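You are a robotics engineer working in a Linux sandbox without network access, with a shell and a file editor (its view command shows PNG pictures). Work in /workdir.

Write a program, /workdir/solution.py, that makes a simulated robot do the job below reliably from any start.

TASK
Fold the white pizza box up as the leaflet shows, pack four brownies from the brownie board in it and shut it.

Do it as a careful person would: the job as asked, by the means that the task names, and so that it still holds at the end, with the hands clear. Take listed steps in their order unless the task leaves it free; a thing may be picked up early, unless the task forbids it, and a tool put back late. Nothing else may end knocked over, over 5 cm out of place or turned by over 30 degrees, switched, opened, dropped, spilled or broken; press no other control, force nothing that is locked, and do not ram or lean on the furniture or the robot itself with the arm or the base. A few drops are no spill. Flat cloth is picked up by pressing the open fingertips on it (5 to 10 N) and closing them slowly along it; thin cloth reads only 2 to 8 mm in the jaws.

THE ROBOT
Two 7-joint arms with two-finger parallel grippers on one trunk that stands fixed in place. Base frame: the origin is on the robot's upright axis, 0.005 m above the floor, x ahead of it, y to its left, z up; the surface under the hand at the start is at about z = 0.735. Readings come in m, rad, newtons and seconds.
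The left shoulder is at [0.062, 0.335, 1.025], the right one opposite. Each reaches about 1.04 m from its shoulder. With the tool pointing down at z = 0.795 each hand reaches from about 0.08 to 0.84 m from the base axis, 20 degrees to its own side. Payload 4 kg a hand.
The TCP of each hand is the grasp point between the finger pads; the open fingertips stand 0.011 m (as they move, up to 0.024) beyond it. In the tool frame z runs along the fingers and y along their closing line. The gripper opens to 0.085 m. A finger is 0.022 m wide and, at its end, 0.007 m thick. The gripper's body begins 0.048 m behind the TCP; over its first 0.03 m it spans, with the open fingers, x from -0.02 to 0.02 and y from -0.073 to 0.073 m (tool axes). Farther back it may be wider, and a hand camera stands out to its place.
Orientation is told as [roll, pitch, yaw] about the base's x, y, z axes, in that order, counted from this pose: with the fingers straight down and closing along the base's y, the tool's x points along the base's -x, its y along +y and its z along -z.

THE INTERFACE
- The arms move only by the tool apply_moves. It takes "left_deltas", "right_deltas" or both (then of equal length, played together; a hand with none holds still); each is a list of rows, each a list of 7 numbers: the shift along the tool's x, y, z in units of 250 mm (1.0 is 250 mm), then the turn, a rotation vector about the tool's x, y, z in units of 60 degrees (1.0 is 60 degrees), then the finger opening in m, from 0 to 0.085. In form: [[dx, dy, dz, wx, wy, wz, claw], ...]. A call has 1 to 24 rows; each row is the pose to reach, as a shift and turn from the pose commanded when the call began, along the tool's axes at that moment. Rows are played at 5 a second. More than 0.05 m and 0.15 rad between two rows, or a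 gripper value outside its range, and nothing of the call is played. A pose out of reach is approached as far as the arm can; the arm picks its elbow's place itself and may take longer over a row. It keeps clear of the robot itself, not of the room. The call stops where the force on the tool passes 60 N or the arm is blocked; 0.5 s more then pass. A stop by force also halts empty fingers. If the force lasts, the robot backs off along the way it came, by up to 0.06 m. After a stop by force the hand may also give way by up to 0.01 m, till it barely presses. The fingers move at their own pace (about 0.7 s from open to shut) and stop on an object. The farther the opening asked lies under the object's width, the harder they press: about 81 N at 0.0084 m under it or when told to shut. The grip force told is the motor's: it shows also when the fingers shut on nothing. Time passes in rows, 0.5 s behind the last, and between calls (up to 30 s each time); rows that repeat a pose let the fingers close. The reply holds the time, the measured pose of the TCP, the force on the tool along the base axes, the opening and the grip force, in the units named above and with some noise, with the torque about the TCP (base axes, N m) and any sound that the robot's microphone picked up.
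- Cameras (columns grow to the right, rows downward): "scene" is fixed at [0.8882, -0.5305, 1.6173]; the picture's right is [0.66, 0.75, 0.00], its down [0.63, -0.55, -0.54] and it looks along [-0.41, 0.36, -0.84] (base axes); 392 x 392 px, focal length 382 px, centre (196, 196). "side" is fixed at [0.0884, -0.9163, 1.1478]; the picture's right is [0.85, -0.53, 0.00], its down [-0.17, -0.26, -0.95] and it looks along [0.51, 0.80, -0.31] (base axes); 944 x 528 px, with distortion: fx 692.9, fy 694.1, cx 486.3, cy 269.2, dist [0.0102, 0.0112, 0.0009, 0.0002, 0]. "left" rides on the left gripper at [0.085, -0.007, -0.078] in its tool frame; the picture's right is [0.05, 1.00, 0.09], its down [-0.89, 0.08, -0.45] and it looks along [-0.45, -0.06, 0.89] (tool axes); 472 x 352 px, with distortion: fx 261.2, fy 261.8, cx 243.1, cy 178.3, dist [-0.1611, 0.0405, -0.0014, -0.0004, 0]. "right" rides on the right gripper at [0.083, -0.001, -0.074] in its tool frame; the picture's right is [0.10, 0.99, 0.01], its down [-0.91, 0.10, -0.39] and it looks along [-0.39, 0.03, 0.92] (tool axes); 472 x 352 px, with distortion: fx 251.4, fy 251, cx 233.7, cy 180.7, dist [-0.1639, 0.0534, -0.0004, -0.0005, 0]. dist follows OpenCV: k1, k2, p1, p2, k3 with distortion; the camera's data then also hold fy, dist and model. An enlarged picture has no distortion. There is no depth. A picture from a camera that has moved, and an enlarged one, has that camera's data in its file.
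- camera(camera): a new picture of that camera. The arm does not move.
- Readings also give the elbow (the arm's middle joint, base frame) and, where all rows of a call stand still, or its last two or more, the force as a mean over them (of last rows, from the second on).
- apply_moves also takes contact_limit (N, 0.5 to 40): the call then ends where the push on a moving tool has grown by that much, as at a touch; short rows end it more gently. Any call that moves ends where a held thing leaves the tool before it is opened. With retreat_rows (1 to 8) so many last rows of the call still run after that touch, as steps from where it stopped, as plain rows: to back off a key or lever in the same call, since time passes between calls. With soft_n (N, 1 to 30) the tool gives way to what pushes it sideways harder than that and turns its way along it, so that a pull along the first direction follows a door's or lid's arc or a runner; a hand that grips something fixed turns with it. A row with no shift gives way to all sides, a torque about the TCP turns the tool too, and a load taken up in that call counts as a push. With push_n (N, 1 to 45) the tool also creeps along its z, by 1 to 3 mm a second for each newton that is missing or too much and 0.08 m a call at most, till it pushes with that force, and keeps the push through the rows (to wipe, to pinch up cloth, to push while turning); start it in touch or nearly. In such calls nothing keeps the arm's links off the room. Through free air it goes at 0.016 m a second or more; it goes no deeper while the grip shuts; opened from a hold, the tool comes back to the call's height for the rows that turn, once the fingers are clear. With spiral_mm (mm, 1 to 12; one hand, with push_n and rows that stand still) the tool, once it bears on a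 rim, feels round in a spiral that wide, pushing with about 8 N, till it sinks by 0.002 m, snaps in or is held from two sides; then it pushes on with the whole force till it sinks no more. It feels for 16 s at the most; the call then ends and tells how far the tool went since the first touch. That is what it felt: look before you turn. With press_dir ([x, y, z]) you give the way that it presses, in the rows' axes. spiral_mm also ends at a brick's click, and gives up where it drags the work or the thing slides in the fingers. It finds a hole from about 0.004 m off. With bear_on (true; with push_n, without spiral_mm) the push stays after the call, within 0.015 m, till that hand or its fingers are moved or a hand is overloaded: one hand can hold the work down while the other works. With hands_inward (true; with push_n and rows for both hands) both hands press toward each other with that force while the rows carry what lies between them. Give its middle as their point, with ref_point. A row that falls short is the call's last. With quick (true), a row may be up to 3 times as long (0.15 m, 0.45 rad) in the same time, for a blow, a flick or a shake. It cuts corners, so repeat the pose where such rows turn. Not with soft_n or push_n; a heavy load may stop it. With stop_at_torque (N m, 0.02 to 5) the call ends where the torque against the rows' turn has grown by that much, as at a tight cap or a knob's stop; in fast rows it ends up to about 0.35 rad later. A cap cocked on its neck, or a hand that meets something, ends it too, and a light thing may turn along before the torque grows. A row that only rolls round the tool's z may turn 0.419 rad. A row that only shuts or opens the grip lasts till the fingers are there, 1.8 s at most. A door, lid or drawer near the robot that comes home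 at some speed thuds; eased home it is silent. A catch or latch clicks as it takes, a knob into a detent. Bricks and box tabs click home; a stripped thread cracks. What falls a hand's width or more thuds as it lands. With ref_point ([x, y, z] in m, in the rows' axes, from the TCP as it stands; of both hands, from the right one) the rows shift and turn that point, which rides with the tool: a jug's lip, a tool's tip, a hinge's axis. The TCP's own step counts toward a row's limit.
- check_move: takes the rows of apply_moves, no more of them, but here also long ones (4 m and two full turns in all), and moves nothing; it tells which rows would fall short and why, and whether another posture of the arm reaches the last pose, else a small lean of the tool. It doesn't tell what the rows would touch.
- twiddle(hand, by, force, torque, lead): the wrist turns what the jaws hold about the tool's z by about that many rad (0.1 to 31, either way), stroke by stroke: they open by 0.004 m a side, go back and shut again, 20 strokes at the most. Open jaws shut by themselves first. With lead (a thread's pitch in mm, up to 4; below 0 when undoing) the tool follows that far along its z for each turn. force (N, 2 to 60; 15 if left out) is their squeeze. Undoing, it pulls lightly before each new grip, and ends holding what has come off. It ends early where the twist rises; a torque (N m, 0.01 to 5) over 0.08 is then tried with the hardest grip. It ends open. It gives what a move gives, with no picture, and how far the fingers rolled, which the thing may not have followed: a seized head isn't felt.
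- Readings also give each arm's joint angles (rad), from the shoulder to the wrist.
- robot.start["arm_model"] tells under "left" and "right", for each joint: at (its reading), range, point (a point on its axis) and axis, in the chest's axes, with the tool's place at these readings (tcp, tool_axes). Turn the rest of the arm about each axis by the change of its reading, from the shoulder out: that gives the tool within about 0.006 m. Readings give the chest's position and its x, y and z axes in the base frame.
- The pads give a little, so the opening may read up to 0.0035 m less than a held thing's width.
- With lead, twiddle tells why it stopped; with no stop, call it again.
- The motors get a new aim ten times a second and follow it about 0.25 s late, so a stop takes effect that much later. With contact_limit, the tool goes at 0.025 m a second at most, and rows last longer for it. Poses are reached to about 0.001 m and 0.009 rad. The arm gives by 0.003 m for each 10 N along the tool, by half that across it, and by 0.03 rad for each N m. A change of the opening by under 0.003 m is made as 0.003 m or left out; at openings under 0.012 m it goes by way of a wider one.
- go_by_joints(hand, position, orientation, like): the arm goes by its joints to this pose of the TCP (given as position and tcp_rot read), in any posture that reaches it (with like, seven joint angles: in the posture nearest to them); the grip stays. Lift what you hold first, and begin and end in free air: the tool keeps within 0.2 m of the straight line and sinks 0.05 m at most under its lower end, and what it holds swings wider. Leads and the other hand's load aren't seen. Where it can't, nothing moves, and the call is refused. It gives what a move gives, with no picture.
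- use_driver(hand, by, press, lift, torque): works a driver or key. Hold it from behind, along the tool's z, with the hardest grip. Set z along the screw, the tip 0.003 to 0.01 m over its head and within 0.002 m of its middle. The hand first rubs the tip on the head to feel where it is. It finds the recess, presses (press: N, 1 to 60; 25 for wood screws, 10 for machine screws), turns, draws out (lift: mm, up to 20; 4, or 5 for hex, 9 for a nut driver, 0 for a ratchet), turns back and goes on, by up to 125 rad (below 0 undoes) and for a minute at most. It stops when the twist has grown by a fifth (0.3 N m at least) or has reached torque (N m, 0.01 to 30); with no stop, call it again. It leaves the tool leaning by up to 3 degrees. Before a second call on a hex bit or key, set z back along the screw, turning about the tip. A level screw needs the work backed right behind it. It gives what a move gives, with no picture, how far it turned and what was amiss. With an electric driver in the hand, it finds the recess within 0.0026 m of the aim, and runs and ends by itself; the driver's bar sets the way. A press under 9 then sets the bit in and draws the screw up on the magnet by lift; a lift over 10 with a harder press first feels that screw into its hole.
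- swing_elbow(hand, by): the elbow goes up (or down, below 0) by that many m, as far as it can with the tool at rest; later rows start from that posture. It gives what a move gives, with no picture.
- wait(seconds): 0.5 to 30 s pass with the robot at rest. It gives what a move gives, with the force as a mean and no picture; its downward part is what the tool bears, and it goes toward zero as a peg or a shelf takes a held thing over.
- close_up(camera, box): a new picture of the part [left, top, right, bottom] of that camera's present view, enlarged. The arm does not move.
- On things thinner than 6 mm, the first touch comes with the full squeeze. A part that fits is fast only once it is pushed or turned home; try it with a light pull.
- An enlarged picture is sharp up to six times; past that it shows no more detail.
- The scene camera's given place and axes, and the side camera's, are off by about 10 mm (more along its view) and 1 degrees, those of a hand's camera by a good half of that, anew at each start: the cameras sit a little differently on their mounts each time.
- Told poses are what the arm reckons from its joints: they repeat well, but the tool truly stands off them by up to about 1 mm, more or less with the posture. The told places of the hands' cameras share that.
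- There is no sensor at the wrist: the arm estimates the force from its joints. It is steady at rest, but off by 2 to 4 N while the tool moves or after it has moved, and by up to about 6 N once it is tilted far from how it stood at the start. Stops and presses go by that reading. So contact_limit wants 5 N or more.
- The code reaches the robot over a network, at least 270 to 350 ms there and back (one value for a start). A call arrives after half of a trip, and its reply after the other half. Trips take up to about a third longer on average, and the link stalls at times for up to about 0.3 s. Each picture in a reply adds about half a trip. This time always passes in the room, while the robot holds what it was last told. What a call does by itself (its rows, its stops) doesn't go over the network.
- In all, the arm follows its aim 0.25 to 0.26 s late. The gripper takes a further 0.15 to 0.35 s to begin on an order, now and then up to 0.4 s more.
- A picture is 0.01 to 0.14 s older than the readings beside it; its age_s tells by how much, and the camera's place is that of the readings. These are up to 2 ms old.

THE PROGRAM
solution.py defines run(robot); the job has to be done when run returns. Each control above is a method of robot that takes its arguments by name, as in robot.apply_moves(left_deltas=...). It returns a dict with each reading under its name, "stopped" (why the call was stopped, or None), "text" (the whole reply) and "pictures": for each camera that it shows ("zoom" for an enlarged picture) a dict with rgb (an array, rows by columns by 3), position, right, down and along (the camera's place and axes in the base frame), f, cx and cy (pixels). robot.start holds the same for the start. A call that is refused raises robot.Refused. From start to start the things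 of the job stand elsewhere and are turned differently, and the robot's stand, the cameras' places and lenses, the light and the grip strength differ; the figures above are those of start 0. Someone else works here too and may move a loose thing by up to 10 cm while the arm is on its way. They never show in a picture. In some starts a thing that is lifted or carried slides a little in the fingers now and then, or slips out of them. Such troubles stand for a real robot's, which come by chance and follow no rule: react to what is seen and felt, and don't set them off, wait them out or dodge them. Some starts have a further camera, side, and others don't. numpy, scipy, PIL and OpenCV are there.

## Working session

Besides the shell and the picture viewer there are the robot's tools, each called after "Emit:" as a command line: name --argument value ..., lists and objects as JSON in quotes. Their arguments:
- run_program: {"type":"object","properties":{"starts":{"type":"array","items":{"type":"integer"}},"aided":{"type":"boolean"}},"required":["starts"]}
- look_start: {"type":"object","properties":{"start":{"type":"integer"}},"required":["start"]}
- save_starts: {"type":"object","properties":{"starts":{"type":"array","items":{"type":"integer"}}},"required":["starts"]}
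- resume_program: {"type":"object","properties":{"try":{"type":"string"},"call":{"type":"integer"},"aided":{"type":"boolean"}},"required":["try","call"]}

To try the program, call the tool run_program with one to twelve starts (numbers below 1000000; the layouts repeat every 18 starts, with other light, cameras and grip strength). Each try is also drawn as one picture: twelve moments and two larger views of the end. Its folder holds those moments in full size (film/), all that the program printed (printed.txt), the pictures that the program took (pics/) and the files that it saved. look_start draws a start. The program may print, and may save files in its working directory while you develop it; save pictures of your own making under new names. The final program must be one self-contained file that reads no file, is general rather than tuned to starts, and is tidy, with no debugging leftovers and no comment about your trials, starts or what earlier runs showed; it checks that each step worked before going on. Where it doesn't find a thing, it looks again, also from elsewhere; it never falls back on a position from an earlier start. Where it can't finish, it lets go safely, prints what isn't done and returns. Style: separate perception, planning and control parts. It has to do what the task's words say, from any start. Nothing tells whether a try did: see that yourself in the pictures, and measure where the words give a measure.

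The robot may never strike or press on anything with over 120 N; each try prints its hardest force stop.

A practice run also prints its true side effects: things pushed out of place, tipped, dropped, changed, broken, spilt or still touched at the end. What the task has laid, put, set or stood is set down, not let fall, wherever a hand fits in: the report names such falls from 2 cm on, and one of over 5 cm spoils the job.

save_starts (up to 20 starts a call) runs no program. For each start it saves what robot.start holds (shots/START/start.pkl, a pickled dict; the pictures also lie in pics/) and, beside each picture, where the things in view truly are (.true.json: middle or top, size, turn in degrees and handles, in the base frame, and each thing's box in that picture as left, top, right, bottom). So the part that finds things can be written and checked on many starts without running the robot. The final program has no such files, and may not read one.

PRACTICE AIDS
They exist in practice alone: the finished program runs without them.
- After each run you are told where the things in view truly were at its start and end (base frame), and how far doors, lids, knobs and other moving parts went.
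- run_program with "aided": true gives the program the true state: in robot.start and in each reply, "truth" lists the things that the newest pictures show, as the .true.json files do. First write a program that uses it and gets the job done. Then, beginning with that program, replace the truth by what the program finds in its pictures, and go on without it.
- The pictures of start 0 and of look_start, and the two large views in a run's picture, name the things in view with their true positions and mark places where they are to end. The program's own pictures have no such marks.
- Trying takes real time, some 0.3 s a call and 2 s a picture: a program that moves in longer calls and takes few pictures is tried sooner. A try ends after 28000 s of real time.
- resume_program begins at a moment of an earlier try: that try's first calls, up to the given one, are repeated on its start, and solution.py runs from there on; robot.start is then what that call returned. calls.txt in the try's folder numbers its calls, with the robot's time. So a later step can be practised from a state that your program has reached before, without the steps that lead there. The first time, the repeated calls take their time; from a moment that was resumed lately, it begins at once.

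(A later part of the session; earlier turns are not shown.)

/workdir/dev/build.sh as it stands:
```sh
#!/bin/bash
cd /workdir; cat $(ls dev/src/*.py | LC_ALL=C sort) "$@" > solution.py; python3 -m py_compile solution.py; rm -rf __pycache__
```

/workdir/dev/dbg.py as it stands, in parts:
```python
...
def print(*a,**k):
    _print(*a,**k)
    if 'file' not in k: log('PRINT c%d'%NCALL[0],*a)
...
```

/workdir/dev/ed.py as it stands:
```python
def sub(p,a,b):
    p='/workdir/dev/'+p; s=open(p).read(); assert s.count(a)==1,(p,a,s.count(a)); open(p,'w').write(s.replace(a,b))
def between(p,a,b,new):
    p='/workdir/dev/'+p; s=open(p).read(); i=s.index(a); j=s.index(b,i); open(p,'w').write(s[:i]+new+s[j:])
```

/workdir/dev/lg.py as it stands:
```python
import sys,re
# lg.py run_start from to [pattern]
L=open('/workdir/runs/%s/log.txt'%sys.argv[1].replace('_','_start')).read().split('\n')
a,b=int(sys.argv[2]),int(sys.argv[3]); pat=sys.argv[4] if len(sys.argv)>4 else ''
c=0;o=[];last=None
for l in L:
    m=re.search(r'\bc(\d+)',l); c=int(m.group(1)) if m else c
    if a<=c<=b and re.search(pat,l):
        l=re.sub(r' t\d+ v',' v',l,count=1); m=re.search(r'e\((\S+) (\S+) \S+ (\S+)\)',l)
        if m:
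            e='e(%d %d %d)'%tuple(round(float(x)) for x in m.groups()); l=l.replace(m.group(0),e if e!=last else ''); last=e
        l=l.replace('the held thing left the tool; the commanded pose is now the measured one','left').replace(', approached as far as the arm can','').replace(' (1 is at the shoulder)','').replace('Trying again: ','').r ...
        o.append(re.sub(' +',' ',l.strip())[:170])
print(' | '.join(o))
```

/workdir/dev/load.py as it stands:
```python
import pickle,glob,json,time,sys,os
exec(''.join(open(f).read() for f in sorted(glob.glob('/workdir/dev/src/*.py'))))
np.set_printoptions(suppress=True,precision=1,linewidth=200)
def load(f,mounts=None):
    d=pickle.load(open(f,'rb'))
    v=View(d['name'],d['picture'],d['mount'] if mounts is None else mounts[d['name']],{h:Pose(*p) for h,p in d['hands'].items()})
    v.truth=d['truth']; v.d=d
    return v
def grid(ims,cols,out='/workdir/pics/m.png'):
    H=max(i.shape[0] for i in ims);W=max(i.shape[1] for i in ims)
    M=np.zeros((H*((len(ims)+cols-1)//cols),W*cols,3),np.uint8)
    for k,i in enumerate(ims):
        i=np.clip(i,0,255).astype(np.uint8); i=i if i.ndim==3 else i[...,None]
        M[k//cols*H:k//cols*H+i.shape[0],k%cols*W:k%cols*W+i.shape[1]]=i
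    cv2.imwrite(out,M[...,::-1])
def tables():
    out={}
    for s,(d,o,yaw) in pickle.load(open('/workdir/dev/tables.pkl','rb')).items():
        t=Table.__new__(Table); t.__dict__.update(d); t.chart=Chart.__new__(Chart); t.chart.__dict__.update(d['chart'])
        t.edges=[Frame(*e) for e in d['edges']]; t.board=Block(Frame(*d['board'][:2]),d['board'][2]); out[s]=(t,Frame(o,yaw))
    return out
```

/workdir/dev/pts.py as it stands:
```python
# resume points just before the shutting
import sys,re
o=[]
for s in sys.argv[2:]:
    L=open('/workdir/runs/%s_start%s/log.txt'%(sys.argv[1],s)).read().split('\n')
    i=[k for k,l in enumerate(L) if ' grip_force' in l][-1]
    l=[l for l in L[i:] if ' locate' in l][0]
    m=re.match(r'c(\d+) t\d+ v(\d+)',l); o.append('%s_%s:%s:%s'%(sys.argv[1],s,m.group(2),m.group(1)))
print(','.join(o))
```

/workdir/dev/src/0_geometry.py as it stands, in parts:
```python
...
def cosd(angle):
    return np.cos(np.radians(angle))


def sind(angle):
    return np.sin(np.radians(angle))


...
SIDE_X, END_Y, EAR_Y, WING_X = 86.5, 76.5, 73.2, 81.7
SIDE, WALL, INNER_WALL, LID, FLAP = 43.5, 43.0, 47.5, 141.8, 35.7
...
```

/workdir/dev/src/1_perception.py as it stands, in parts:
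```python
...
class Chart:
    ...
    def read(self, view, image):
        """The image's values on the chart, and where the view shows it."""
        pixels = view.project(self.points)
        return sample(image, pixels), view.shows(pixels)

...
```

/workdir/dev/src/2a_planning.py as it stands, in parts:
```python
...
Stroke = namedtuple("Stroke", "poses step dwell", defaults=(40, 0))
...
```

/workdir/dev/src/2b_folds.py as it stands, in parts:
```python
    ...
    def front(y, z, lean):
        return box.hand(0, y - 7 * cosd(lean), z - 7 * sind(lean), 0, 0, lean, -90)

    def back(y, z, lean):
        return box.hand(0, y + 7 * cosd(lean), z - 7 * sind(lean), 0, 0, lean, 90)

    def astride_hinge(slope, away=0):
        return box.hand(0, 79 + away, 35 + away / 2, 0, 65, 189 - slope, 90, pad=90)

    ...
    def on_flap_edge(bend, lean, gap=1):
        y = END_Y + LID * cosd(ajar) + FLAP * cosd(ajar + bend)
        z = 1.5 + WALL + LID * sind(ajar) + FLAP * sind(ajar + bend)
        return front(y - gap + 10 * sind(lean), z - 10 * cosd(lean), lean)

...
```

View /workdir/runs/106_start11/film.png

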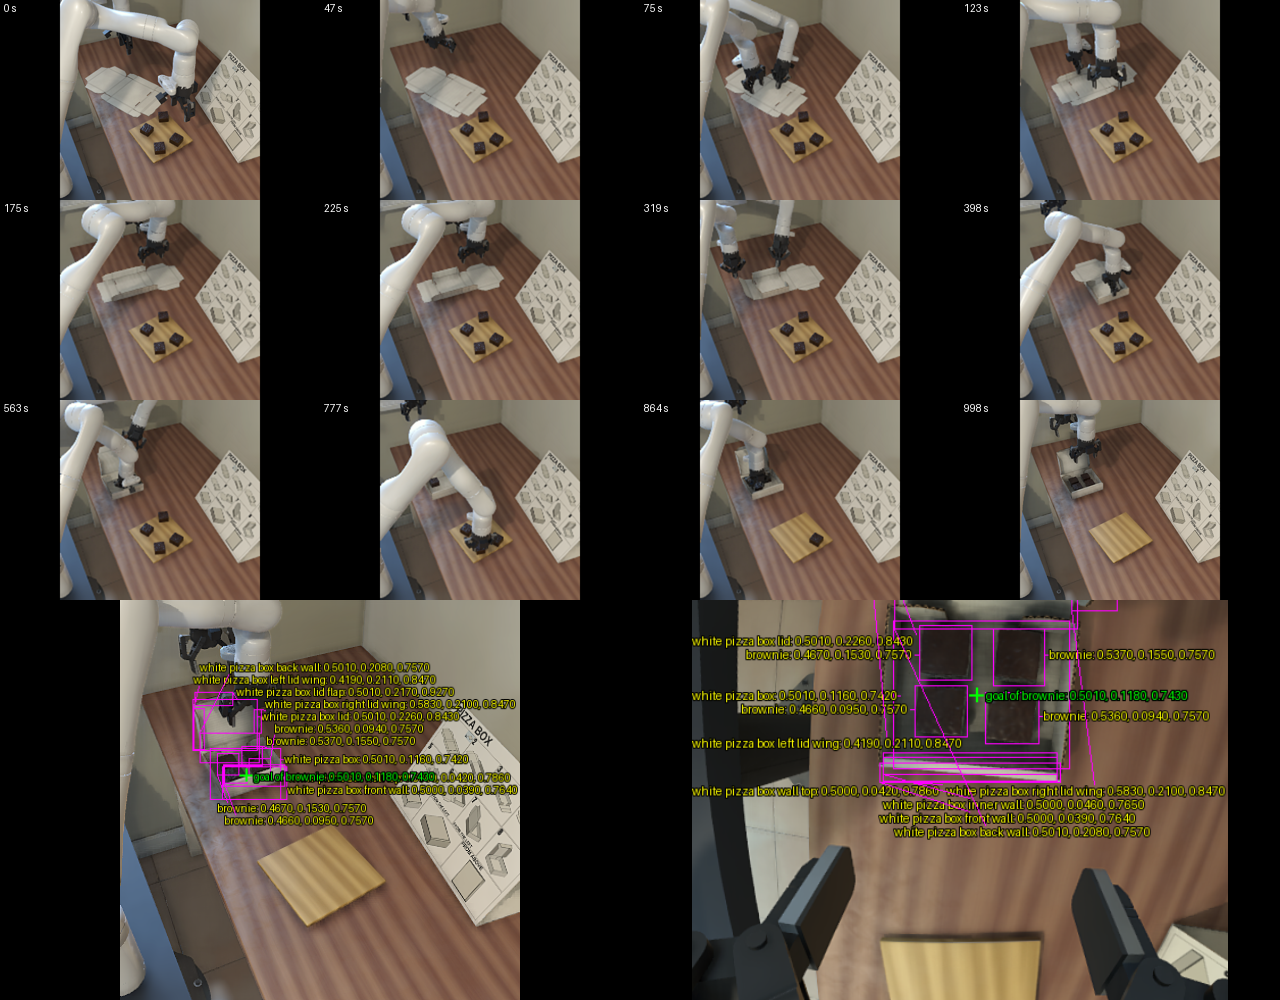

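```bash
cd /workdir && python3 - <<'EOF'
exec(open('dev/ed.py').read())
between('src/2b_folds.py','    def on_flap_edge(','    return [("left", Stroke([back(250','''    def on_flap(slope, bend, gap=1.5):
        angle = slope + bend
        return front(END_Y + 1.5 + LID * cosd(slope) + 20 * cosd(angle) + gap * sind(angle),
                     WALL + 1.5 + LID * sind(slope) + 20 * sind(angle) - gap * cosd(angle), 30)

''')
between('src/2b_folds.py','            ("right", Stroke([front(-125, 36, 50)','            ("left", Stroke([astride_hinge(174)], 3))','''            ("right", Stroke([front(-125, 36, 50), front(-125, 115, 30), on_flap(ajar, 48, 20)], 20)),
            ("right", Stroke([on_flap(ajar, bend) for bend in (48, 62, 76, 90, 103)], 4)),
            ("right", Stroke([on_flap(162, 103), on_flap(168, 102)], 4)),
''')
EOF
python3 dev/resume.py $(python3 dev/pts.py 103 17 6 38 11 44 41) "$(cat /tmp/sh)" >/dev/null; tail -36 dev/src/2b_folds.py | tail -17
```

```text
                     WALL + 1.5 + LID * sind(slope) + 20 * sind(angle) - gap * cosd(angle), 30)

    return [("left", Stroke([back(250, 220, 0), back(230, 44, 3)])),
            ("right", Stroke([front(-100, 90, 45), front(-100, 32, 50), front(-79, 32, 50)])),
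            # The wall comes up before the lid comes over, or the wings would catch on the ears.
            ("left", Stroke([back(171, 44, 14), back(132, 46, 22), back(110, 48, 28), back(90, 56, 30), back(70, 59, 30)], 8)),
            ("left", Stroke([back(63, 54.5, 22), on_lid(0, 20)], 6)),
            ("left", Stroke([on_lid(opening, 20) for opening in range(5, 86, 5)] + [on_lid(85, 20)] * 2
                            + [on_lid(opening, 33) for opening in (85, 80, 75, 70)] + [astride_hinge(ajar)] * 3)),
            ("right", Stroke([front(-125, 36, 50), front(-125, 115, 30), on_flap(ajar, 48, 20)], 20)),
            ("right", Stroke([on_flap(ajar, bend) for bend in (48, 62, 76, 90, 103)], 4)),
            ("right", Stroke([on_flap(162, 103), on_flap(168, 102)], 4)),
            ("left", Stroke([astride_hinge(174)], 3)),
            ("right", Stroke([front(-75, 58, 30), front(-75, 85, 30), front(-42, 85, 30)], 15)),
            ("right", Stroke([front(-42, 45, 30)], 5)),
            ("left", Stroke([astride_hinge(174, 25)], 15)),
            ("right", Stroke([front(-42, 110, 30), front(-100, 130, 45)]))]
```

Emit:
resume_program --try "103_start11" --call 436 --aided true

```text
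start 11: the program ran to its end; ended at 1002 s after 24 calls; force stops 0; side effects: brownie broken; picture: runs/107_start11/film.png
truly, at the start (base frame, m): white pizza box middle [0.527, 0.032, 0.742], turned 26.0 degrees; brownie middle [0.477, -0.361, 0.766], turned -20.0 degrees; white pizza box inside top [0.526, 0.033, 0.743], turned 26.0 degrees; brownie middle [0.578, -0.209, 0.766], turned -111.0 degrees; brownie middle [0.563, -0.355, 0.766], turned -153.0 degrees; brownie middle [0.473, -0.244, 0.766], turned 117.0 degrees; white pizza box back wall middle [0.484, 0.12, 0.742], turned to -0.0 degrees (shut 90.0, open 0.0); white pizza box right back ear middle [0.582, 0.166, 0.742], turned to 0.0 degrees (shut 90.0, open 0.0); white pizza box right side middle [0.624, 0.079, 0.742], turned to 0.0 degrees (shut 90.0, open 0.0); white pizza box lid middle [0.444, 0.204, 0.742], turned to 0.0 degrees (shut 90.0, open 0.0); brownie board middle [0.518, -0.29, 0.746], turned -174.0 degrees; white pizza box right lid wing middle [0.532, 0.249, 0.742], turned to 0.0 degrees (shut 90.0, open 0.0); white pizza box left back ear middle [0.387, 0.073, 0.742], turned to 0.0 degrees (shut 90.0, open 0.0); white pizza box left side middle [0.429, -0.015, 0.742], turned to 0.0 degrees (shut 90.0, open 0.0); white pizza box front wall middle [0.569, -0.057, 0.742], turned to -0.0 degrees (shut 90.0, open 0.0); white pizza box right front ear middle [0.668, -0.012, 0.742], turned to -0.0 degrees (shut 90.0, open 0.0)
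truly, at the end (base frame, m): white pizza box middle [0.501, 0.109, 0.742], turned 0.0 degrees; brownie middle [0.467, 0.146, 0.757], turned -91.0 degrees; brownie middle [0.538, 0.148, 0.757], turned -1.0 degrees; brownie middle [0.466, 0.088, 0.757], turned 89.0 degrees; brownie middle [0.536, 0.086, 0.757], turned 179.0 degrees; white pizza box lid middle [0.501, 0.116, 0.782], turned to 95.4 degrees (shut 90.0, open 0.0); white pizza box back wall middle [0.502, 0.187, 0.764], turned to 87.3 degrees (shut 90.0, open 0.0); white pizza box left back ear middle [0.439, 0.183, 0.763], turned to 89.7 degrees (shut 90.0, open 0.0); white pizza box right back ear middle [0.564, 0.182, 0.763], turned to 89.7 degrees (shut 90.0, open 0.0); white pizza box left lid wing middle [0.419, 0.115, 0.765], turned to 90.1 degrees (shut 90.0, open 0.0); white pizza box right lid wing middle [0.583, 0.114, 0.765], turned to 90.0 degrees (shut 90.0, open 0.0); white pizza box left side middle [0.414, 0.11, 0.764], turned to 89.6 degrees (shut 90.0, open 0.0); white pizza box right side middle [0.588, 0.108, 0.764], turned to 89.6 degrees (shut 90.0, open 0.0); white pizza box wall top middle [0.5, 0.036, 0.786], turned to 80.6 degrees (shut 90.0, open 0.0); white pizza box lid flap middle [0.5, 0.044, 0.761], turned to 84.2 degrees (shut 90.0, open 0.0); white pizza box inner wall middle [0.5, 0.039, 0.765], turned to 98.3 degrees (shut 90.0, open 0.0)
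truly, parts that move: white pizza box back wall turns from 90 (shut) to 0 (open) degrees: -0 at the start, -0 to 88 on the way, 87.3 at the end; white pizza box right back ear turns from 90 (shut) to 0 (open) degrees: 0 at the start, 0 to 92.6 on the way, 89.7 at the end; white pizza box right side turns from 90 (shut) to 0 (open) degrees: 0 at the start, 0 to 89.6 on the way, 89.6 at the end; white pizza box lid turns from 90 (shut) to 0 (open) degrees: 0 at the start, 0 to 95.4 on the way, 95.4 at the end; white pizza box right lid wing turns from 90 (shut) to 0 (open) degrees: 0 at the start, 0 to 91.6 on the way, 90 at the end; white pizza box left back ear turns from 90 (shut) to 0 (open) degrees: 0 at the start, 0 to 92.6 on the way, 89.7 at the end; white pizza box left side turns from 90 (shut) to 0 (open) degrees: 0 at the start, 0 to 89.6 on the way, 89.6 at the end; white pizza box front wall turns from 90 (shut) to 0 (open) degrees: -0 at the start, -0 to 89.4 on the way, 89.4 at the end
c 1 v 1
2 l 76 53 ? 92 93 w0 F1,-1 e-3 | 3 l 88 66 49 92 93 w0 F1,-1 e-3 | 4 l 84 71 49 91 89 w65 F0,-1 e-3 | 5 r 84 71 49 91 89 w65 F-1,0 e-3 | 6 r 84 72 90 91 89 w66 F-6,1 e-1 | 7 r 86 81 90 90 89 w66 F-3,2 e1 | 8 l 86 84 90 90 89 w66 F4,3 e0 | 9 r 86 85 90 90 89 w66 F0,0 e-1 | 10 r 87 95 84 90 90 w65 F-2,3 e-1 | 11 l 87 95 84 90 90 w65 F0,-2 e-1 | 12 r 87 95 ? 90 90 w65 F2,-1 e-1 | BW87 L95 LF84 LLW90 RLW90 w85.0 F(-1,-1,-1) e(0.3 -0.4 0.2 0.6) True
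BW87 L95 LF84 LLW90 RLW90 w85.0 F(-1,0,-2) e(0.3 -0.4 0.2 0.6)
```

Emit:
resume_program --try "103_start6" --call 390 --aided true

```text
start 6: the program ran to its end; ended at 902 s after 24 calls; force stops 0; side effects: none; picture: runs/108_start6/film.png
truly, at the start (base frame, m): white pizza box middle [0.448, 0.12, 0.751], turned -92.0 degrees; brownie middle [0.544, -0.19, 0.774], turned 114.0 degrees; white pizza box inside top [0.449, 0.12, 0.752], turned -92.0 degrees; brownie middle [0.49, -0.095, 0.774], turned -130.0 degrees; brownie middle [0.573, -0.098, 0.774], turned 163.0 degrees; brownie middle [0.454, -0.197, 0.774], turned -45.0 degrees; white pizza box back wall middle [0.546, 0.117, 0.751], turned to -0.0 degrees (shut 90.0, open 0.0); white pizza box left back ear middle [0.548, 0.225, 0.751], turned to 0.0 degrees (shut 90.0, open 0.0); white pizza box left side middle [0.451, 0.228, 0.751], turned to 0.0 degrees (shut 90.0, open 0.0); white pizza box lid middle [0.639, 0.115, 0.751], turned to 0.0 degrees (shut 90.0, open 0.0); brownie board middle [0.516, -0.144, 0.755], turned 165.0 degrees; white pizza box left lid wing middle [0.645, 0.213, 0.751], turned to 0.0 degrees (shut 90.0, open 0.0); white pizza box right back ear middle [0.542, 0.009, 0.751], turned to 0.0 degrees (shut 90.0, open 0.0); white pizza box right side middle [0.445, 0.012, 0.751], turned to 0.0 degrees (shut 90.0, open 0.0); white pizza box front wall middle [0.349, 0.123, 0.751], turned to -0.0 degrees (shut 90.0, open 0.0); white pizza box right lid wing middle [0.639, 0.016, 0.751], turned to 0.0 degrees (shut 90.0, open 0.0)
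truly, at the end (base frame, m): white pizza box middle [0.45, 0.182, 0.751], turned -30.0 degrees; brownie middle [0.438, 0.23, 0.766], turned -120.0 degrees; white pizza box inside top [0.451, 0.183, 0.752], turned -30.0 degrees; brownie middle [0.498, 0.196, 0.766], turned -30.0 degrees; brownie middle [0.408, 0.179, 0.766], turned 150.0 degrees; brownie middle [0.467, 0.143, 0.766], turned 150.0 degrees; white pizza box lid middle [0.454, 0.188, 0.791], turned to 94.8 degrees (shut 90.0, open 0.0); white pizza box back wall middle [0.489, 0.249, 0.773], turned to 87.2 degrees (shut 90.0, open 0.0); white pizza box left back ear middle [0.433, 0.276, 0.772], turned to 89.7 degrees (shut 90.0, open 0.0); white pizza box right back ear middle [0.541, 0.214, 0.772], turned to 89.7 degrees (shut 90.0, open 0.0); white pizza box left lid wing middle [0.381, 0.227, 0.775], turned to 89.1 degrees (shut 90.0, open 0.0); white pizza box right lid wing middle [0.524, 0.145, 0.775], turned to 89.1 degrees (shut 90.0, open 0.0); white pizza box left side middle [0.375, 0.225, 0.773], turned to 89.5 degrees (shut 90.0, open 0.0); white pizza box right side middle [0.525, 0.138, 0.773], turned to 89.5 degrees (shut 90.0, open 0.0); white pizza box wall top middle [0.413, 0.118, 0.794], turned to 81.1 degrees (shut 90.0, open 0.0); white pizza box lid flap middle [0.418, 0.125, 0.772], turned to 84.3 degrees (shut 90.0, open 0.0)
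truly, parts that move: white pizza box back wall turns from 90 (shut) to 0 (open) degrees: -0 at the start, -0.2 to 87.7 on the way, 87.2 at the end; white pizza box left back ear turns from 90 (shut) to 0 (open) degrees: 0 at the start, -16.6 to 171.3 on the way, 89.7 at the end; white pizza box left side turns from 90 (shut) to 0 (open) degrees: 0 at the start, 0 to 141.9 on the way, 89.5 at the end; white pizza box lid turns from 90 (shut) to 0 (open) degrees: 0 at the start, 0 to 94.8 on the way, 94.8 at the end; white pizza box left lid wing turns from 90 (shut) to 0 (open) degrees: 0 at the start, 0 to 172 on the way, 89.1 at the end; white pizza box right back ear turns from 90 (shut) to 0 (open) degrees: 0 at the start, -13.7 to 171.8 on the way, 89.7 at the end; white pizza box right side turns from 90 (shut) to 0 (open) degrees: 0 at the start, 0 to 140.9 on the way, 89.5 at the end; white pizza box front wall turns from 90 (shut) to 0 (open) degrees: -0 at the start, -0 to 90.6 on the way, 89.4 at the end
c 1 v 1
2 l 75 57 ? ? 92 w0 F3,2 e-4 | 3 l 88 67 49 90 ? w0 F1,0 e-4 | 4 l 84 71 49 ? 89 w66 F-2,0 e-4 | 5 r 84 71 49 90 89 w66 F-1,2 e-4 | 6 r 84 72 89 ? 89 w65 F-5,4 e-0 | 7 r 86 81 89 ? 89 w66 F-4,5 e0 | 8 l 86 81 89 ? 89 w68 F3,13 e0 | 9 r 86 84 90 ? 89 w66 F-2,2 e0 | 10 r 88 94 86 ? 90 w65 F-3,7 e0 | 11 l 87 95 84 ? 90 w65 F-2,-1 e0 | 12 r 87 95 ? 89 90 w65 F1,2 e0 | BW87 L95 LF84 LLW? RLW89 w84.8 F(-1,-2,0) e(-0.7 -0.7 0.4 -0.1) True
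BW87 L95 LF84 LLW89 RLW89 w84.8 F(0,-2,1) e(-0.7 -0.7 0.4 -0.1)
```

```bash
cd /workdir && python3 - <<'EOF'
exec(open('dev/ed.py').read())
sub('src/2b_folds.py','+ 20 * cosd(angle) + gap','+ 24 * cosd(angle) + gap')
sub('src/2b_folds.py','+ 20 * sind(angle) - gap * cosd(angle), 30)','+ 24 * sind(angle) - gap * cosd(angle), 27)')
sub('src/2b_folds.py','(48, 62, 76, 90, 103)','(48, 62, 76, 90, 104, 117)')
sub('src/2b_folds.py','[on_flap(162, 103), on_flap(168, 102)]','[on_flap(162, 117), on_flap(167, 115)]')
EOF
python3 dev/resume.py $(python3 dev/pts.py 103 17 6 38 11 44 41) "$(cat /tmp/sh)" >/dev/null; python3 dev/lg.py 103_11 325 385 | cut -c1-1200; cat dev/src/1b_things.py | sed -n '/def slip_between/,/^def /p'
```

```text
c325 v76 locate 0.97 e(0 0 0) | c325 v76 slide_to_station 501,110,740,0 | c332 v79 close_in (0,1,14 y0 s46.5/48 t0)(1,0,14 y-1 s46.5/48 t0) | c337 v79 take sq1.8 (2,0,14 y0 s48.5/48 t0) | c341 v81 lift 6.5 g0.8(2,0,14 y0 s46.7/48 t0) | PRINT c341 the brownie slips in the fingers. | c344 v81 slide_to_station 501,110,740,0 | c347 v83 locate 0.97 | c347 v83 slide_to_station 501,110,740,0 | c354 v86 close_in (0,1,14 y1 s46.5/48 t0)(0,1,14 y-1 s46.5/48 t0) | c358 v86 take sq7.5 (0,1,14 y0 s48.7/48 t0) | c362 v88 lift 3.5 g1.7(0,1,14 y0 s40.5/48 t0) | PRINT c362 the brownie slips in the fingers. | c365 v88 slide_to_station 501,110,740,0 | c368 v90 locate 0.97 | c368 v90 slide_to_station 501,110,740,0 | c375 v93 close_in (0,2,14 y-2 s42.4/48 t0)(0,2,14 y0 s42.4/48 t0) | c379 v93 take sq8.4 (0,2,14 y0 s48.5/48 t0) | c382 v95 lift 1.0 g1.0(1,1,23 y0 s40.1/48 t0) | c384 v95 grip_force 1.9(1,-1,13 y0 s40.1/48 t0)
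def slip_between(before, after, place):
    """How far a brownie, first seen at this place, has stayed behind the hand whose camera took both pictures."""
    points = place.at([(x, y, BROWNIE_HEIGHT) for x in range(-14, 15) for y in range(-10, 45)])

    def pattern(view, shift):
        return np.log(sample(view.grey, view.project(points + shift)) + 6)

    rise = after.eye - before.eye
    return min(np.arange(0, rise[2] + 1, 0.5), key=lambda slip: np.std(pattern(before, 0) - pattern(after, rise - slip * UP)))


class TrayView(namedtuple("TrayView", "view box")):
    """A picture of the open box from above. Against one of the empty box, it tells brownies from shadows."""

    def brightness(self, spot):
        view, box = self
        patch = top_patch(view, view.blue, box.sub(spot[0], spot[1], CARD))
        return (np.percentile(patch, 70) + 5) / (np.percentile(top_patch(view, view.blue, box, 80), 90) + 5)

    def holds(self, spot, empty):
        return self.brightness(spot) < 0.6 * empty.brightness(spot)

    def brownies(self, empty):
        view, box = self
        spots = dark_spots(view, box.origin - 110, box.origin + 110, box.origin[2] + CARD + BROWNIE_HEIGHT)
        blocks = [fit_block([view], spot - BROWNIE_HEIGHT * UP, BROWNIE_HEIGHT, BROWNIE_SIZES, 14)
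                  for spot in spots if over_tray(box, spot)]
        return [block for block in blocks if self.holds(box.local(block.place.origin), empty)]
```

Emit:
resume_program --try "103_start17" --call 431 --aided true

```text
start 17: the program ran to its end; ended at 1001 s after 25 calls; force stops 0; side effects: none; picture: runs/109_start17/film.png
truly, at the start (base frame, m): white pizza box middle [0.454, 0.155, 0.74], turned -111.0 degrees; brownie middle [0.522, -0.261, 0.765], turned -175.0 degrees; white pizza box inside top [0.455, 0.154, 0.742], turned -111.0 degrees; brownie middle [0.463, -0.186, 0.765], turned -7.0 degrees; brownie middle [0.489, -0.113, 0.765], turned 64.0 degrees; brownie middle [0.583, -0.196, 0.765], turned 113.0 degrees; brownie board middle [0.517, -0.193, 0.745], turned 57.0 degrees; white pizza box front wall middle [0.362, 0.19, 0.74], turned to -0.0 degrees (shut 90.0, open 0.0); white pizza box wall top middle [0.339, 0.199, 0.74], turned to -0.0 degrees (shut 90.0, open 0.0); white pizza box left side middle [0.492, 0.256, 0.74], turned to 0.0 degrees (shut 90.0, open 0.0); white pizza box right side middle [0.415, 0.054, 0.74], turned to 0.0 degrees (shut 90.0, open 0.0); white pizza box inner wall middle [0.316, 0.208, 0.74], turned to 0.0 degrees (shut 90.0, open 0.0); white pizza box back wall middle [0.545, 0.12, 0.74], turned to -0.0 degrees (shut 90.0, open 0.0); white pizza box left front ear middle [0.399, 0.292, 0.74], turned to -0.0 degrees (shut 90.0, open 0.0); white pizza box right front ear middle [0.321, 0.09, 0.74], turned to -0.0 degrees (shut 90.0, open 0.0); white pizza box right back ear middle [0.506, 0.019, 0.74], turned to 0.0 degrees (shut 90.0, open 0.0)
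truly, at the end (base frame, m): white pizza box middle [0.457, 0.194, 0.74], turned -31.0 degrees; brownie middle [0.444, 0.244, 0.755], turned 59.0 degrees; brownie middle [0.506, 0.208, 0.755], turned -31.0 degrees; brownie middle [0.415, 0.193, 0.755], turned 149.0 degrees; brownie middle [0.475, 0.157, 0.755], turned 149.0 degrees; white pizza box lid middle [0.46, 0.2, 0.78], turned to 95.4 degrees (shut 90.0, open 0.0); white pizza box back wall middle [0.496, 0.26, 0.762], turned to 87.2 degrees (shut 90.0, open 0.0); white pizza box right back ear middle [0.548, 0.225, 0.762], turned to 89.4 degrees (shut 90.0, open 0.0); white pizza box left back ear middle [0.441, 0.289, 0.762], turned to 89.4 degrees (shut 90.0, open 0.0); white pizza box right lid wing middle [0.53, 0.156, 0.763], turned to 89.4 degrees (shut 90.0, open 0.0); white pizza box left lid wing middle [0.388, 0.241, 0.763], turned to 87.9 degrees (shut 90.0, open 0.0); white pizza box right side middle [0.531, 0.149, 0.762], turned to 89.6 degrees (shut 90.0, open 0.0); white pizza box left side middle [0.382, 0.238, 0.762], turned to 89.6 degrees (shut 90.0, open 0.0); white pizza box wall top middle [0.419, 0.131, 0.783], turned to 87.2 degrees (shut 90.0, open 0.0); white pizza box lid flap middle [0.423, 0.138, 0.759], turned to 84.2 degrees (shut 90.0, open 0.0); white pizza box inner wall middle [0.421, 0.134, 0.762], turned to 91.9 degrees (shut 90.0, open 0.0)
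truly, parts that move: white pizza box front wall turns from 90 (shut) to 0 (open) degrees: -0 at the start, -0 to 89.3 on the way, 89.3 at the end; white pizza box wall top turns from 90 (shut) to 0 (open) degrees: -0 at the start, -0 to 87.2 on the way, 87.2 at the end; white pizza box left side turns from 90 (shut) to 0 (open) degrees: 0 at the start, 0 to 89.6 on the way, 89.6 at the end; white pizza box right side turns from 90 (shut) to 0 (open) degrees: 0 at the start, 0 to 89.6 on the way, 89.6 at the end; white pizza box inner wall turns from 90 (shut) to 0 (open) degrees: 0 at the start, 0 to 91.9 on the way, 91.9 at the end; white pizza box back wall turns from 90 (shut) to 0 (open) degrees: -0 at the start, -0 to 87.2 on the way, 87.2 at the end; white pizza box left front ear turns from 90 (shut) to 0 (open) degrees: -0 at the start, -0 to 89.5 on the way, 89.5 at the end; white pizza box right front ear turns from 90 (shut) to 0 (open) degrees: -0 at the start, -0 to -0 on the way, -0 at the end
c 1 v 1
2 l 75 57 ? 88 93 w0 F2,1 e-3 | 3 l 86 69 49 88 90 w0 F1,1 e-3 | 4 l 84 71 49 ? 89 w66 F0,2 e-3 | 5 r 84 71 49 88 89 w66 F1,2 e-3 | 6 r 84 72 101 ? 89 w66 F-4,2 e1 | 7 r 86 81 106 ? 89 w66 F-3,3 e2 | 8 l 86 83 106 ? 89 w68 F6,8 e2 | 9 r 87 89 89 88 89 w65 F0,2 e-5 | 10 r 87 95 84 88 89 w65 F0,2 e-5 | 11 l 87 95 84 88 89 w65 F0,-1 e-5 | 12 r 87 95 ? 88 89 w65 F1,2 e-5 | BW87 L95 LF84 LLW? RLW89 w85.0 F(0,1,0) e(0.4 0.2 0.3 -0.1) True
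BW87 L95 LF84 LLW88 RLW89 w85.0 F(0,1,1) e(0.4 0.2 0.3 -0.1)
```

```bash
cd /workdir && cp solution.py /tmp/keep.py && cat > solution.py <<'EOF'
def run(robot):
    r=robot.start
    print(r['right_width'],r['right_grip_force'],r['right_ft_force'],r['right_tcp_rot'])
EOF
python3 - <<'EOF'
import pickle,numpy as np
for s,vs in ((11,(86,93)),(38,range(95,117)),(39,range(88,118)),(50,range(85,120))):
    o=[]
    for v in vs:
        try: d=pickle.load(open('/workdir/runs/103_start%d/v%03d.pkl'%(s,v),'rb'))
        except Exception: continue
        if 'lift' in d['who']:
            t,a,w=d['hands']['right']; o.append('%d:(%d %d) y%d w%.1f'%(v,t[0],t[1],np.degrees(np.arctan2(a[1,1],a[0,1])),w))
    print(s,o)
EOF
```

```text
11 ['86:(477 -362) y-15 w41.2', '93:(477 -364) y-14 w40.1']
38 ['99:(540 -81) y-11 w40.0', '100:(540 -82) y-11 w40.0', '106:(443 -43) y-50 w40.0', '107:(443 -43) y-50 w40.0', '113:(549 -78) y-11 w39.3', '114:(549 -78) y-11 w39.3']
39 ['93:(451 -215) y-73 w39.4', '94:(451 -216) y-73 w38.6', '100:(513 -259) y-11 w40.6', '101:(514 -260) y-11 w41.0', '107:(515 -260) y-13 w40.6', '108:(515 -260) y-13 w40.6', '114:(518 -263) y-11 w39.4', '115:(518 -263) y-11 w39.8']
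50 ['86:(533 -164) y-49 w40.0', '87:(532 -164) y-49 w40.0', '93:(463 -118) y-49 w41.3', '94:(462 -118) y-49 w40.8', '100:(460 -120) y-49 w42.0', '101:(460 -120) y-49 w42.0', '107:(461 -120) y-51 w40.8', '108:(460 -120) y-51 w40.8', '114:(460 -120) y-51 w39.2', '115:(461 -120) y-51 w38.8']
```

Emit:
resume_program --try "103_start11" --call 365

```text
start 11: the program ran to its end; ended at 780 s after 0 calls; force stops 0; side effects: brownie broken; picture: runs/110_start11/film.png
truly, at the start (base frame, m): white pizza box middle [0.527, 0.032, 0.742], turned 26.0 degrees; brownie middle [0.477, -0.361, 0.766], turned -20.0 degrees; white pizza box inside top [0.526, 0.033, 0.743], turned 26.0 degrees; brownie middle [0.578, -0.209, 0.766], turned -111.0 degrees; brownie middle [0.563, -0.355, 0.766], turned -153.0 degrees; brownie middle [0.473, -0.244, 0.766], turned 117.0 degrees; white pizza box back wall middle [0.484, 0.12, 0.742], turned to -0.0 degrees (shut 90.0, open 0.0); white pizza box right back ear middle [0.582, 0.166, 0.742], turned to 0.0 degrees (shut 90.0, open 0.0); white pizza box right side middle [0.624, 0.079, 0.742], turned to 0.0 degrees (shut 90.0, open 0.0); white pizza box lid middle [0.444, 0.204, 0.742], turned to 0.0 degrees (shut 90.0, open 0.0); brownie board middle [0.518, -0.29, 0.746], turned -174.0 degrees; white pizza box right lid wing middle [0.532, 0.249, 0.742], turned to 0.0 degrees (shut 90.0, open 0.0); white pizza box left back ear middle [0.387, 0.073, 0.742], turned to 0.0 degrees (shut 90.0, open 0.0); white pizza box left side middle [0.429, -0.015, 0.742], turned to 0.0 degrees (shut 90.0, open 0.0); white pizza box front wall middle [0.569, -0.057, 0.742], turned to -0.0 degrees (shut 90.0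, open 0.0); white pizza box right front ear middle [0.668, -0.012, 0.742], turned to -0.0 degrees (shut 90.0, open 0.0)
truly, at the end (base frame, m): white pizza box middle [0.501, 0.11, 0.742], turned 0.0 degrees; brownie middle [0.467, 0.146, 0.757], turned -91.0 degrees; white pizza box inside top [0.501, 0.111, 0.743], turned 0.0 degrees; brownie middle [0.473, -0.244, 0.766], turned 117.0 degrees; brownie middle [0.563, -0.355, 0.766], turned -153.0 degrees; brownie middle [0.478, -0.361, 0.766], turned -16.0 degrees; brownie board middle [0.518, -0.29, 0.746], turned -174.0 degrees; white pizza box lid flap middle [0.501, 0.256, 0.916], turned to 49.3 degrees (shut 90.0, open 0.0); white pizza box lid middle [0.501, 0.244, 0.834], turned to 39.9 degrees (shut 90.0, open 0.0); white pizza box left lid wing middle [0.42, 0.229, 0.841], turned to 91.6 degrees (shut 90.0, open 0.0); white pizza box right lid wing middle [0.583, 0.229, 0.841], turned to 91.6 degrees (shut 90.0, open 0.0); white pizza box back wall middle [0.501, 0.205, 0.754], turned to 32.9 degrees (shut 90.0, open 0.0); white pizza box left back ear middle [0.438, 0.182, 0.764], turned to 92.6 degrees (shut 90.0, open 0.0); white pizza box right back ear middle [0.564, 0.182, 0.764], turned to 92.6 degrees (shut 90.0, open 0.0); box leaflet middle [0.862, -0.372, 0.873], turned -98.0 degrees; white pizza box left side middle [0.414, 0.11, 0.764], turned to 88.6 degrees (shut 90.0, open 0.0)
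truly, parts that move: white pizza box back wall turns from 90 (shut) to 0 (open) degrees: -0 at the start, -0.1 to 84 on the way, 32.9 at the end; white pizza box right back ear turns from 90 (shut) to 0 (open) degrees: 0 at the start, -11 to 172 on the way, 92.6 at the end; white pizza box right side turns from 90 (shut) to 0 (open) degrees: 0 at the start, 0 to 139.6 on the way, 88.6 at the end; white pizza box lid turns from 90 (shut) to 0 (open) degrees: 0 at the start, 0 to 82.8 on the way, 39.9 at the end; white pizza box right lid wing turns from 90 (shut) to 0 (open) degrees: 0 at the start, 0 to 172 on the way, 91.6 at the end; white pizza box left back ear turns from 90 (shut) to 0 (open) degrees: 0 at the start, -14 to 172 on the way, 92.6 at the end; white pizza box left side turns from 90 (shut) to 0 (open) degrees: 0 at the start, 0 to 141.1 on the way, 88.6 at the end; white pizza box front wall turns from 90 (shut) to 0 (open) degrees: -0 at the start, -0 to 91.8 on the way, 89.4 at the end
0.054 0.0 [0.3, -0.6, -0.2] [-0.002, 0.136, -1.846]
```

Emit:
resume_program --try "103_start11" --call 359 --aided true

```text
start 11: the program ran to its end; ended at 768 s after 0 calls; force stops 0; side effects: brownie broken; brownie is still touched; picture: runs/111_start11/film.png
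truly, at the start (base frame, m): white pizza box middle [0.527, 0.032, 0.742], turned 26.0 degrees; brownie middle [0.477, -0.361, 0.766], turned -20.0 degrees; white pizza box inside top [0.526, 0.033, 0.743], turned 26.0 degrees; brownie middle [0.578, -0.209, 0.766], turned -111.0 degrees; brownie middle [0.563, -0.355, 0.766], turned -153.0 degrees; brownie middle [0.473, -0.244, 0.766], turned 117.0 degrees; white pizza box back wall middle [0.484, 0.12, 0.742], turned to -0.0 degrees (shut 90.0, open 0.0); white pizza box right back ear middle [0.582, 0.166, 0.742], turned to 0.0 degrees (shut 90.0, open 0.0); white pizza box right side middle [0.624, 0.079, 0.742], turned to 0.0 degrees (shut 90.0, open 0.0); white pizza box lid middle [0.444, 0.204, 0.742], turned to 0.0 degrees (shut 90.0, open 0.0); brownie board middle [0.518, -0.29, 0.746], turned -174.0 degrees; white pizza box right lid wing middle [0.532, 0.249, 0.742], turned to 0.0 degrees (shut 90.0, open 0.0); white pizza box left back ear middle [0.387, 0.073, 0.742], turned to 0.0 degrees (shut 90.0, open 0.0); white pizza box left side middle [0.429, -0.015, 0.742], turned to 0.0 degrees (shut 90.0, open 0.0); white pizza box front wall middle [0.569, -0.057, 0.742], turned to -0.0 degrees (shut 90.0, open 0.0); white pizza box right front ear middle [0.668, -0.012, 0.742], turned to -0.0 degrees (shut 90.0, open 0.0)
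truly, at the end (base frame, m): white pizza box middle [0.501, 0.11, 0.742], turned 0.0 degrees; brownie middle [0.467, 0.146, 0.757], turned -91.0 degrees; white pizza box inside top [0.501, 0.111, 0.743], turned 0.0 degrees; brownie middle [0.473, -0.244, 0.766], turned 117.0 degrees; brownie middle [0.563, -0.355, 0.766], turned -153.0 degrees; brownie middle [0.478, -0.361, 0.766], turned -16.0 degrees; brownie board middle [0.518, -0.29, 0.746], turned -174.0 degrees; white pizza box lid flap middle [0.501, 0.256, 0.916], turned to 49.3 degrees (shut 90.0, open 0.0); white pizza box lid middle [0.501, 0.244, 0.834], turned to 39.9 degrees (shut 90.0, open 0.0); white pizza box left lid wing middle [0.42, 0.229, 0.841], turned to 91.6 degrees (shut 90.0, open 0.0); white pizza box right lid wing middle [0.583, 0.229, 0.841], turned to 91.6 degrees (shut 90.0, open 0.0); white pizza box back wall middle [0.501, 0.205, 0.754], turned to 32.9 degrees (shut 90.0, open 0.0); white pizza box left back ear middle [0.438, 0.182, 0.764], turned to 92.6 degrees (shut 90.0, open 0.0); white pizza box right back ear middle [0.564, 0.182, 0.764], turned to 92.6 degrees (shut 90.0, open 0.0); box leaflet middle [0.862, -0.372, 0.873], turned -98.0 degrees; white pizza box front wall middle [0.501, 0.033, 0.764], turned to 89.4 degrees (shut 90.0, open 0.0)
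truly, parts that move: white pizza box back wall turns from 90 (shut) to 0 (open) degrees: -0 at the start, -0.1 to 84 on the way, 32.9 at the end; white pizza box right back ear turns from 90 (shut) to 0 (open) degrees: 0 at the start, -11 to 172 on the way, 92.6 at the end; white pizza box right side turns from 90 (shut) to 0 (open) degrees: 0 at the start, 0 to 139.6 on the way, 88.6 at the end; white pizza box lid turns from 90 (shut) to 0 (open) degrees: 0 at the start, 0 to 82.8 on the way, 39.9 at the end; white pizza box right lid wing turns from 90 (shut) to 0 (open) degrees: 0 at the start, 0 to 172 on the way, 91.6 at the end; white pizza box left back ear turns from 90 (shut) to 0 (open) degrees: 0 at the start, -14 to 172 on the way, 92.6 at the end; white pizza box left side turns from 90 (shut) to 0 (open) degrees: 0 at the start, 0 to 141.1 on the way, 88.6 at the end; white pizza box front wall turns from 90 (shut) to 0 (open) degrees: -0 at the start, -0 to 91.8 on the way, 89.4 at the end
0.0409 0.6 [0.9, -1.4, -0.4] [-0.003, 0.136, -1.847]
```

```bash
cd /workdir && cat dev/show.py && python3 dev/show.py 3 0.9 103_11:85,92,104 103_17:104 103_40:96 103_6:90; ls runs | grep -E "^0(8[2-9]|9)" | tr '\n' ' '
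```

```text
exec(open('/workdir/dev/load.py').read())
# usage: show.py cols scale run:idx,idx ...
ims=[]
for a in sys.argv[3:]:
    r,ks=a.split(':')
    for k in ks.split(','):
        fs=sorted(glob.glob('runs/%s/v*.pkl'%r.replace('_','_start'))); d=pickle.load(open(fs[int(k)],'rb')); im=np.array(d['picture']['rgb'],np.uint8)
        im=cv2.resize(im,None,fx=float(sys.argv[2]),fy=float(sys.argv[2]),interpolation=cv2.INTER_CUBIC)
        cv2.putText(im,r+':'+k,(3,12),0,0.4,(0,255,0)); ims.append(im)
grid(ims,int(sys.argv[1]))
082_start2 083_start2 084_start2 085_start3 086_start3 087_start3 088_start1 089_start14 090_start1 091_start1 092_start6 093_start15 094_start15 095_start15 096_start2 097_start2 098_start2 099_start2 
```

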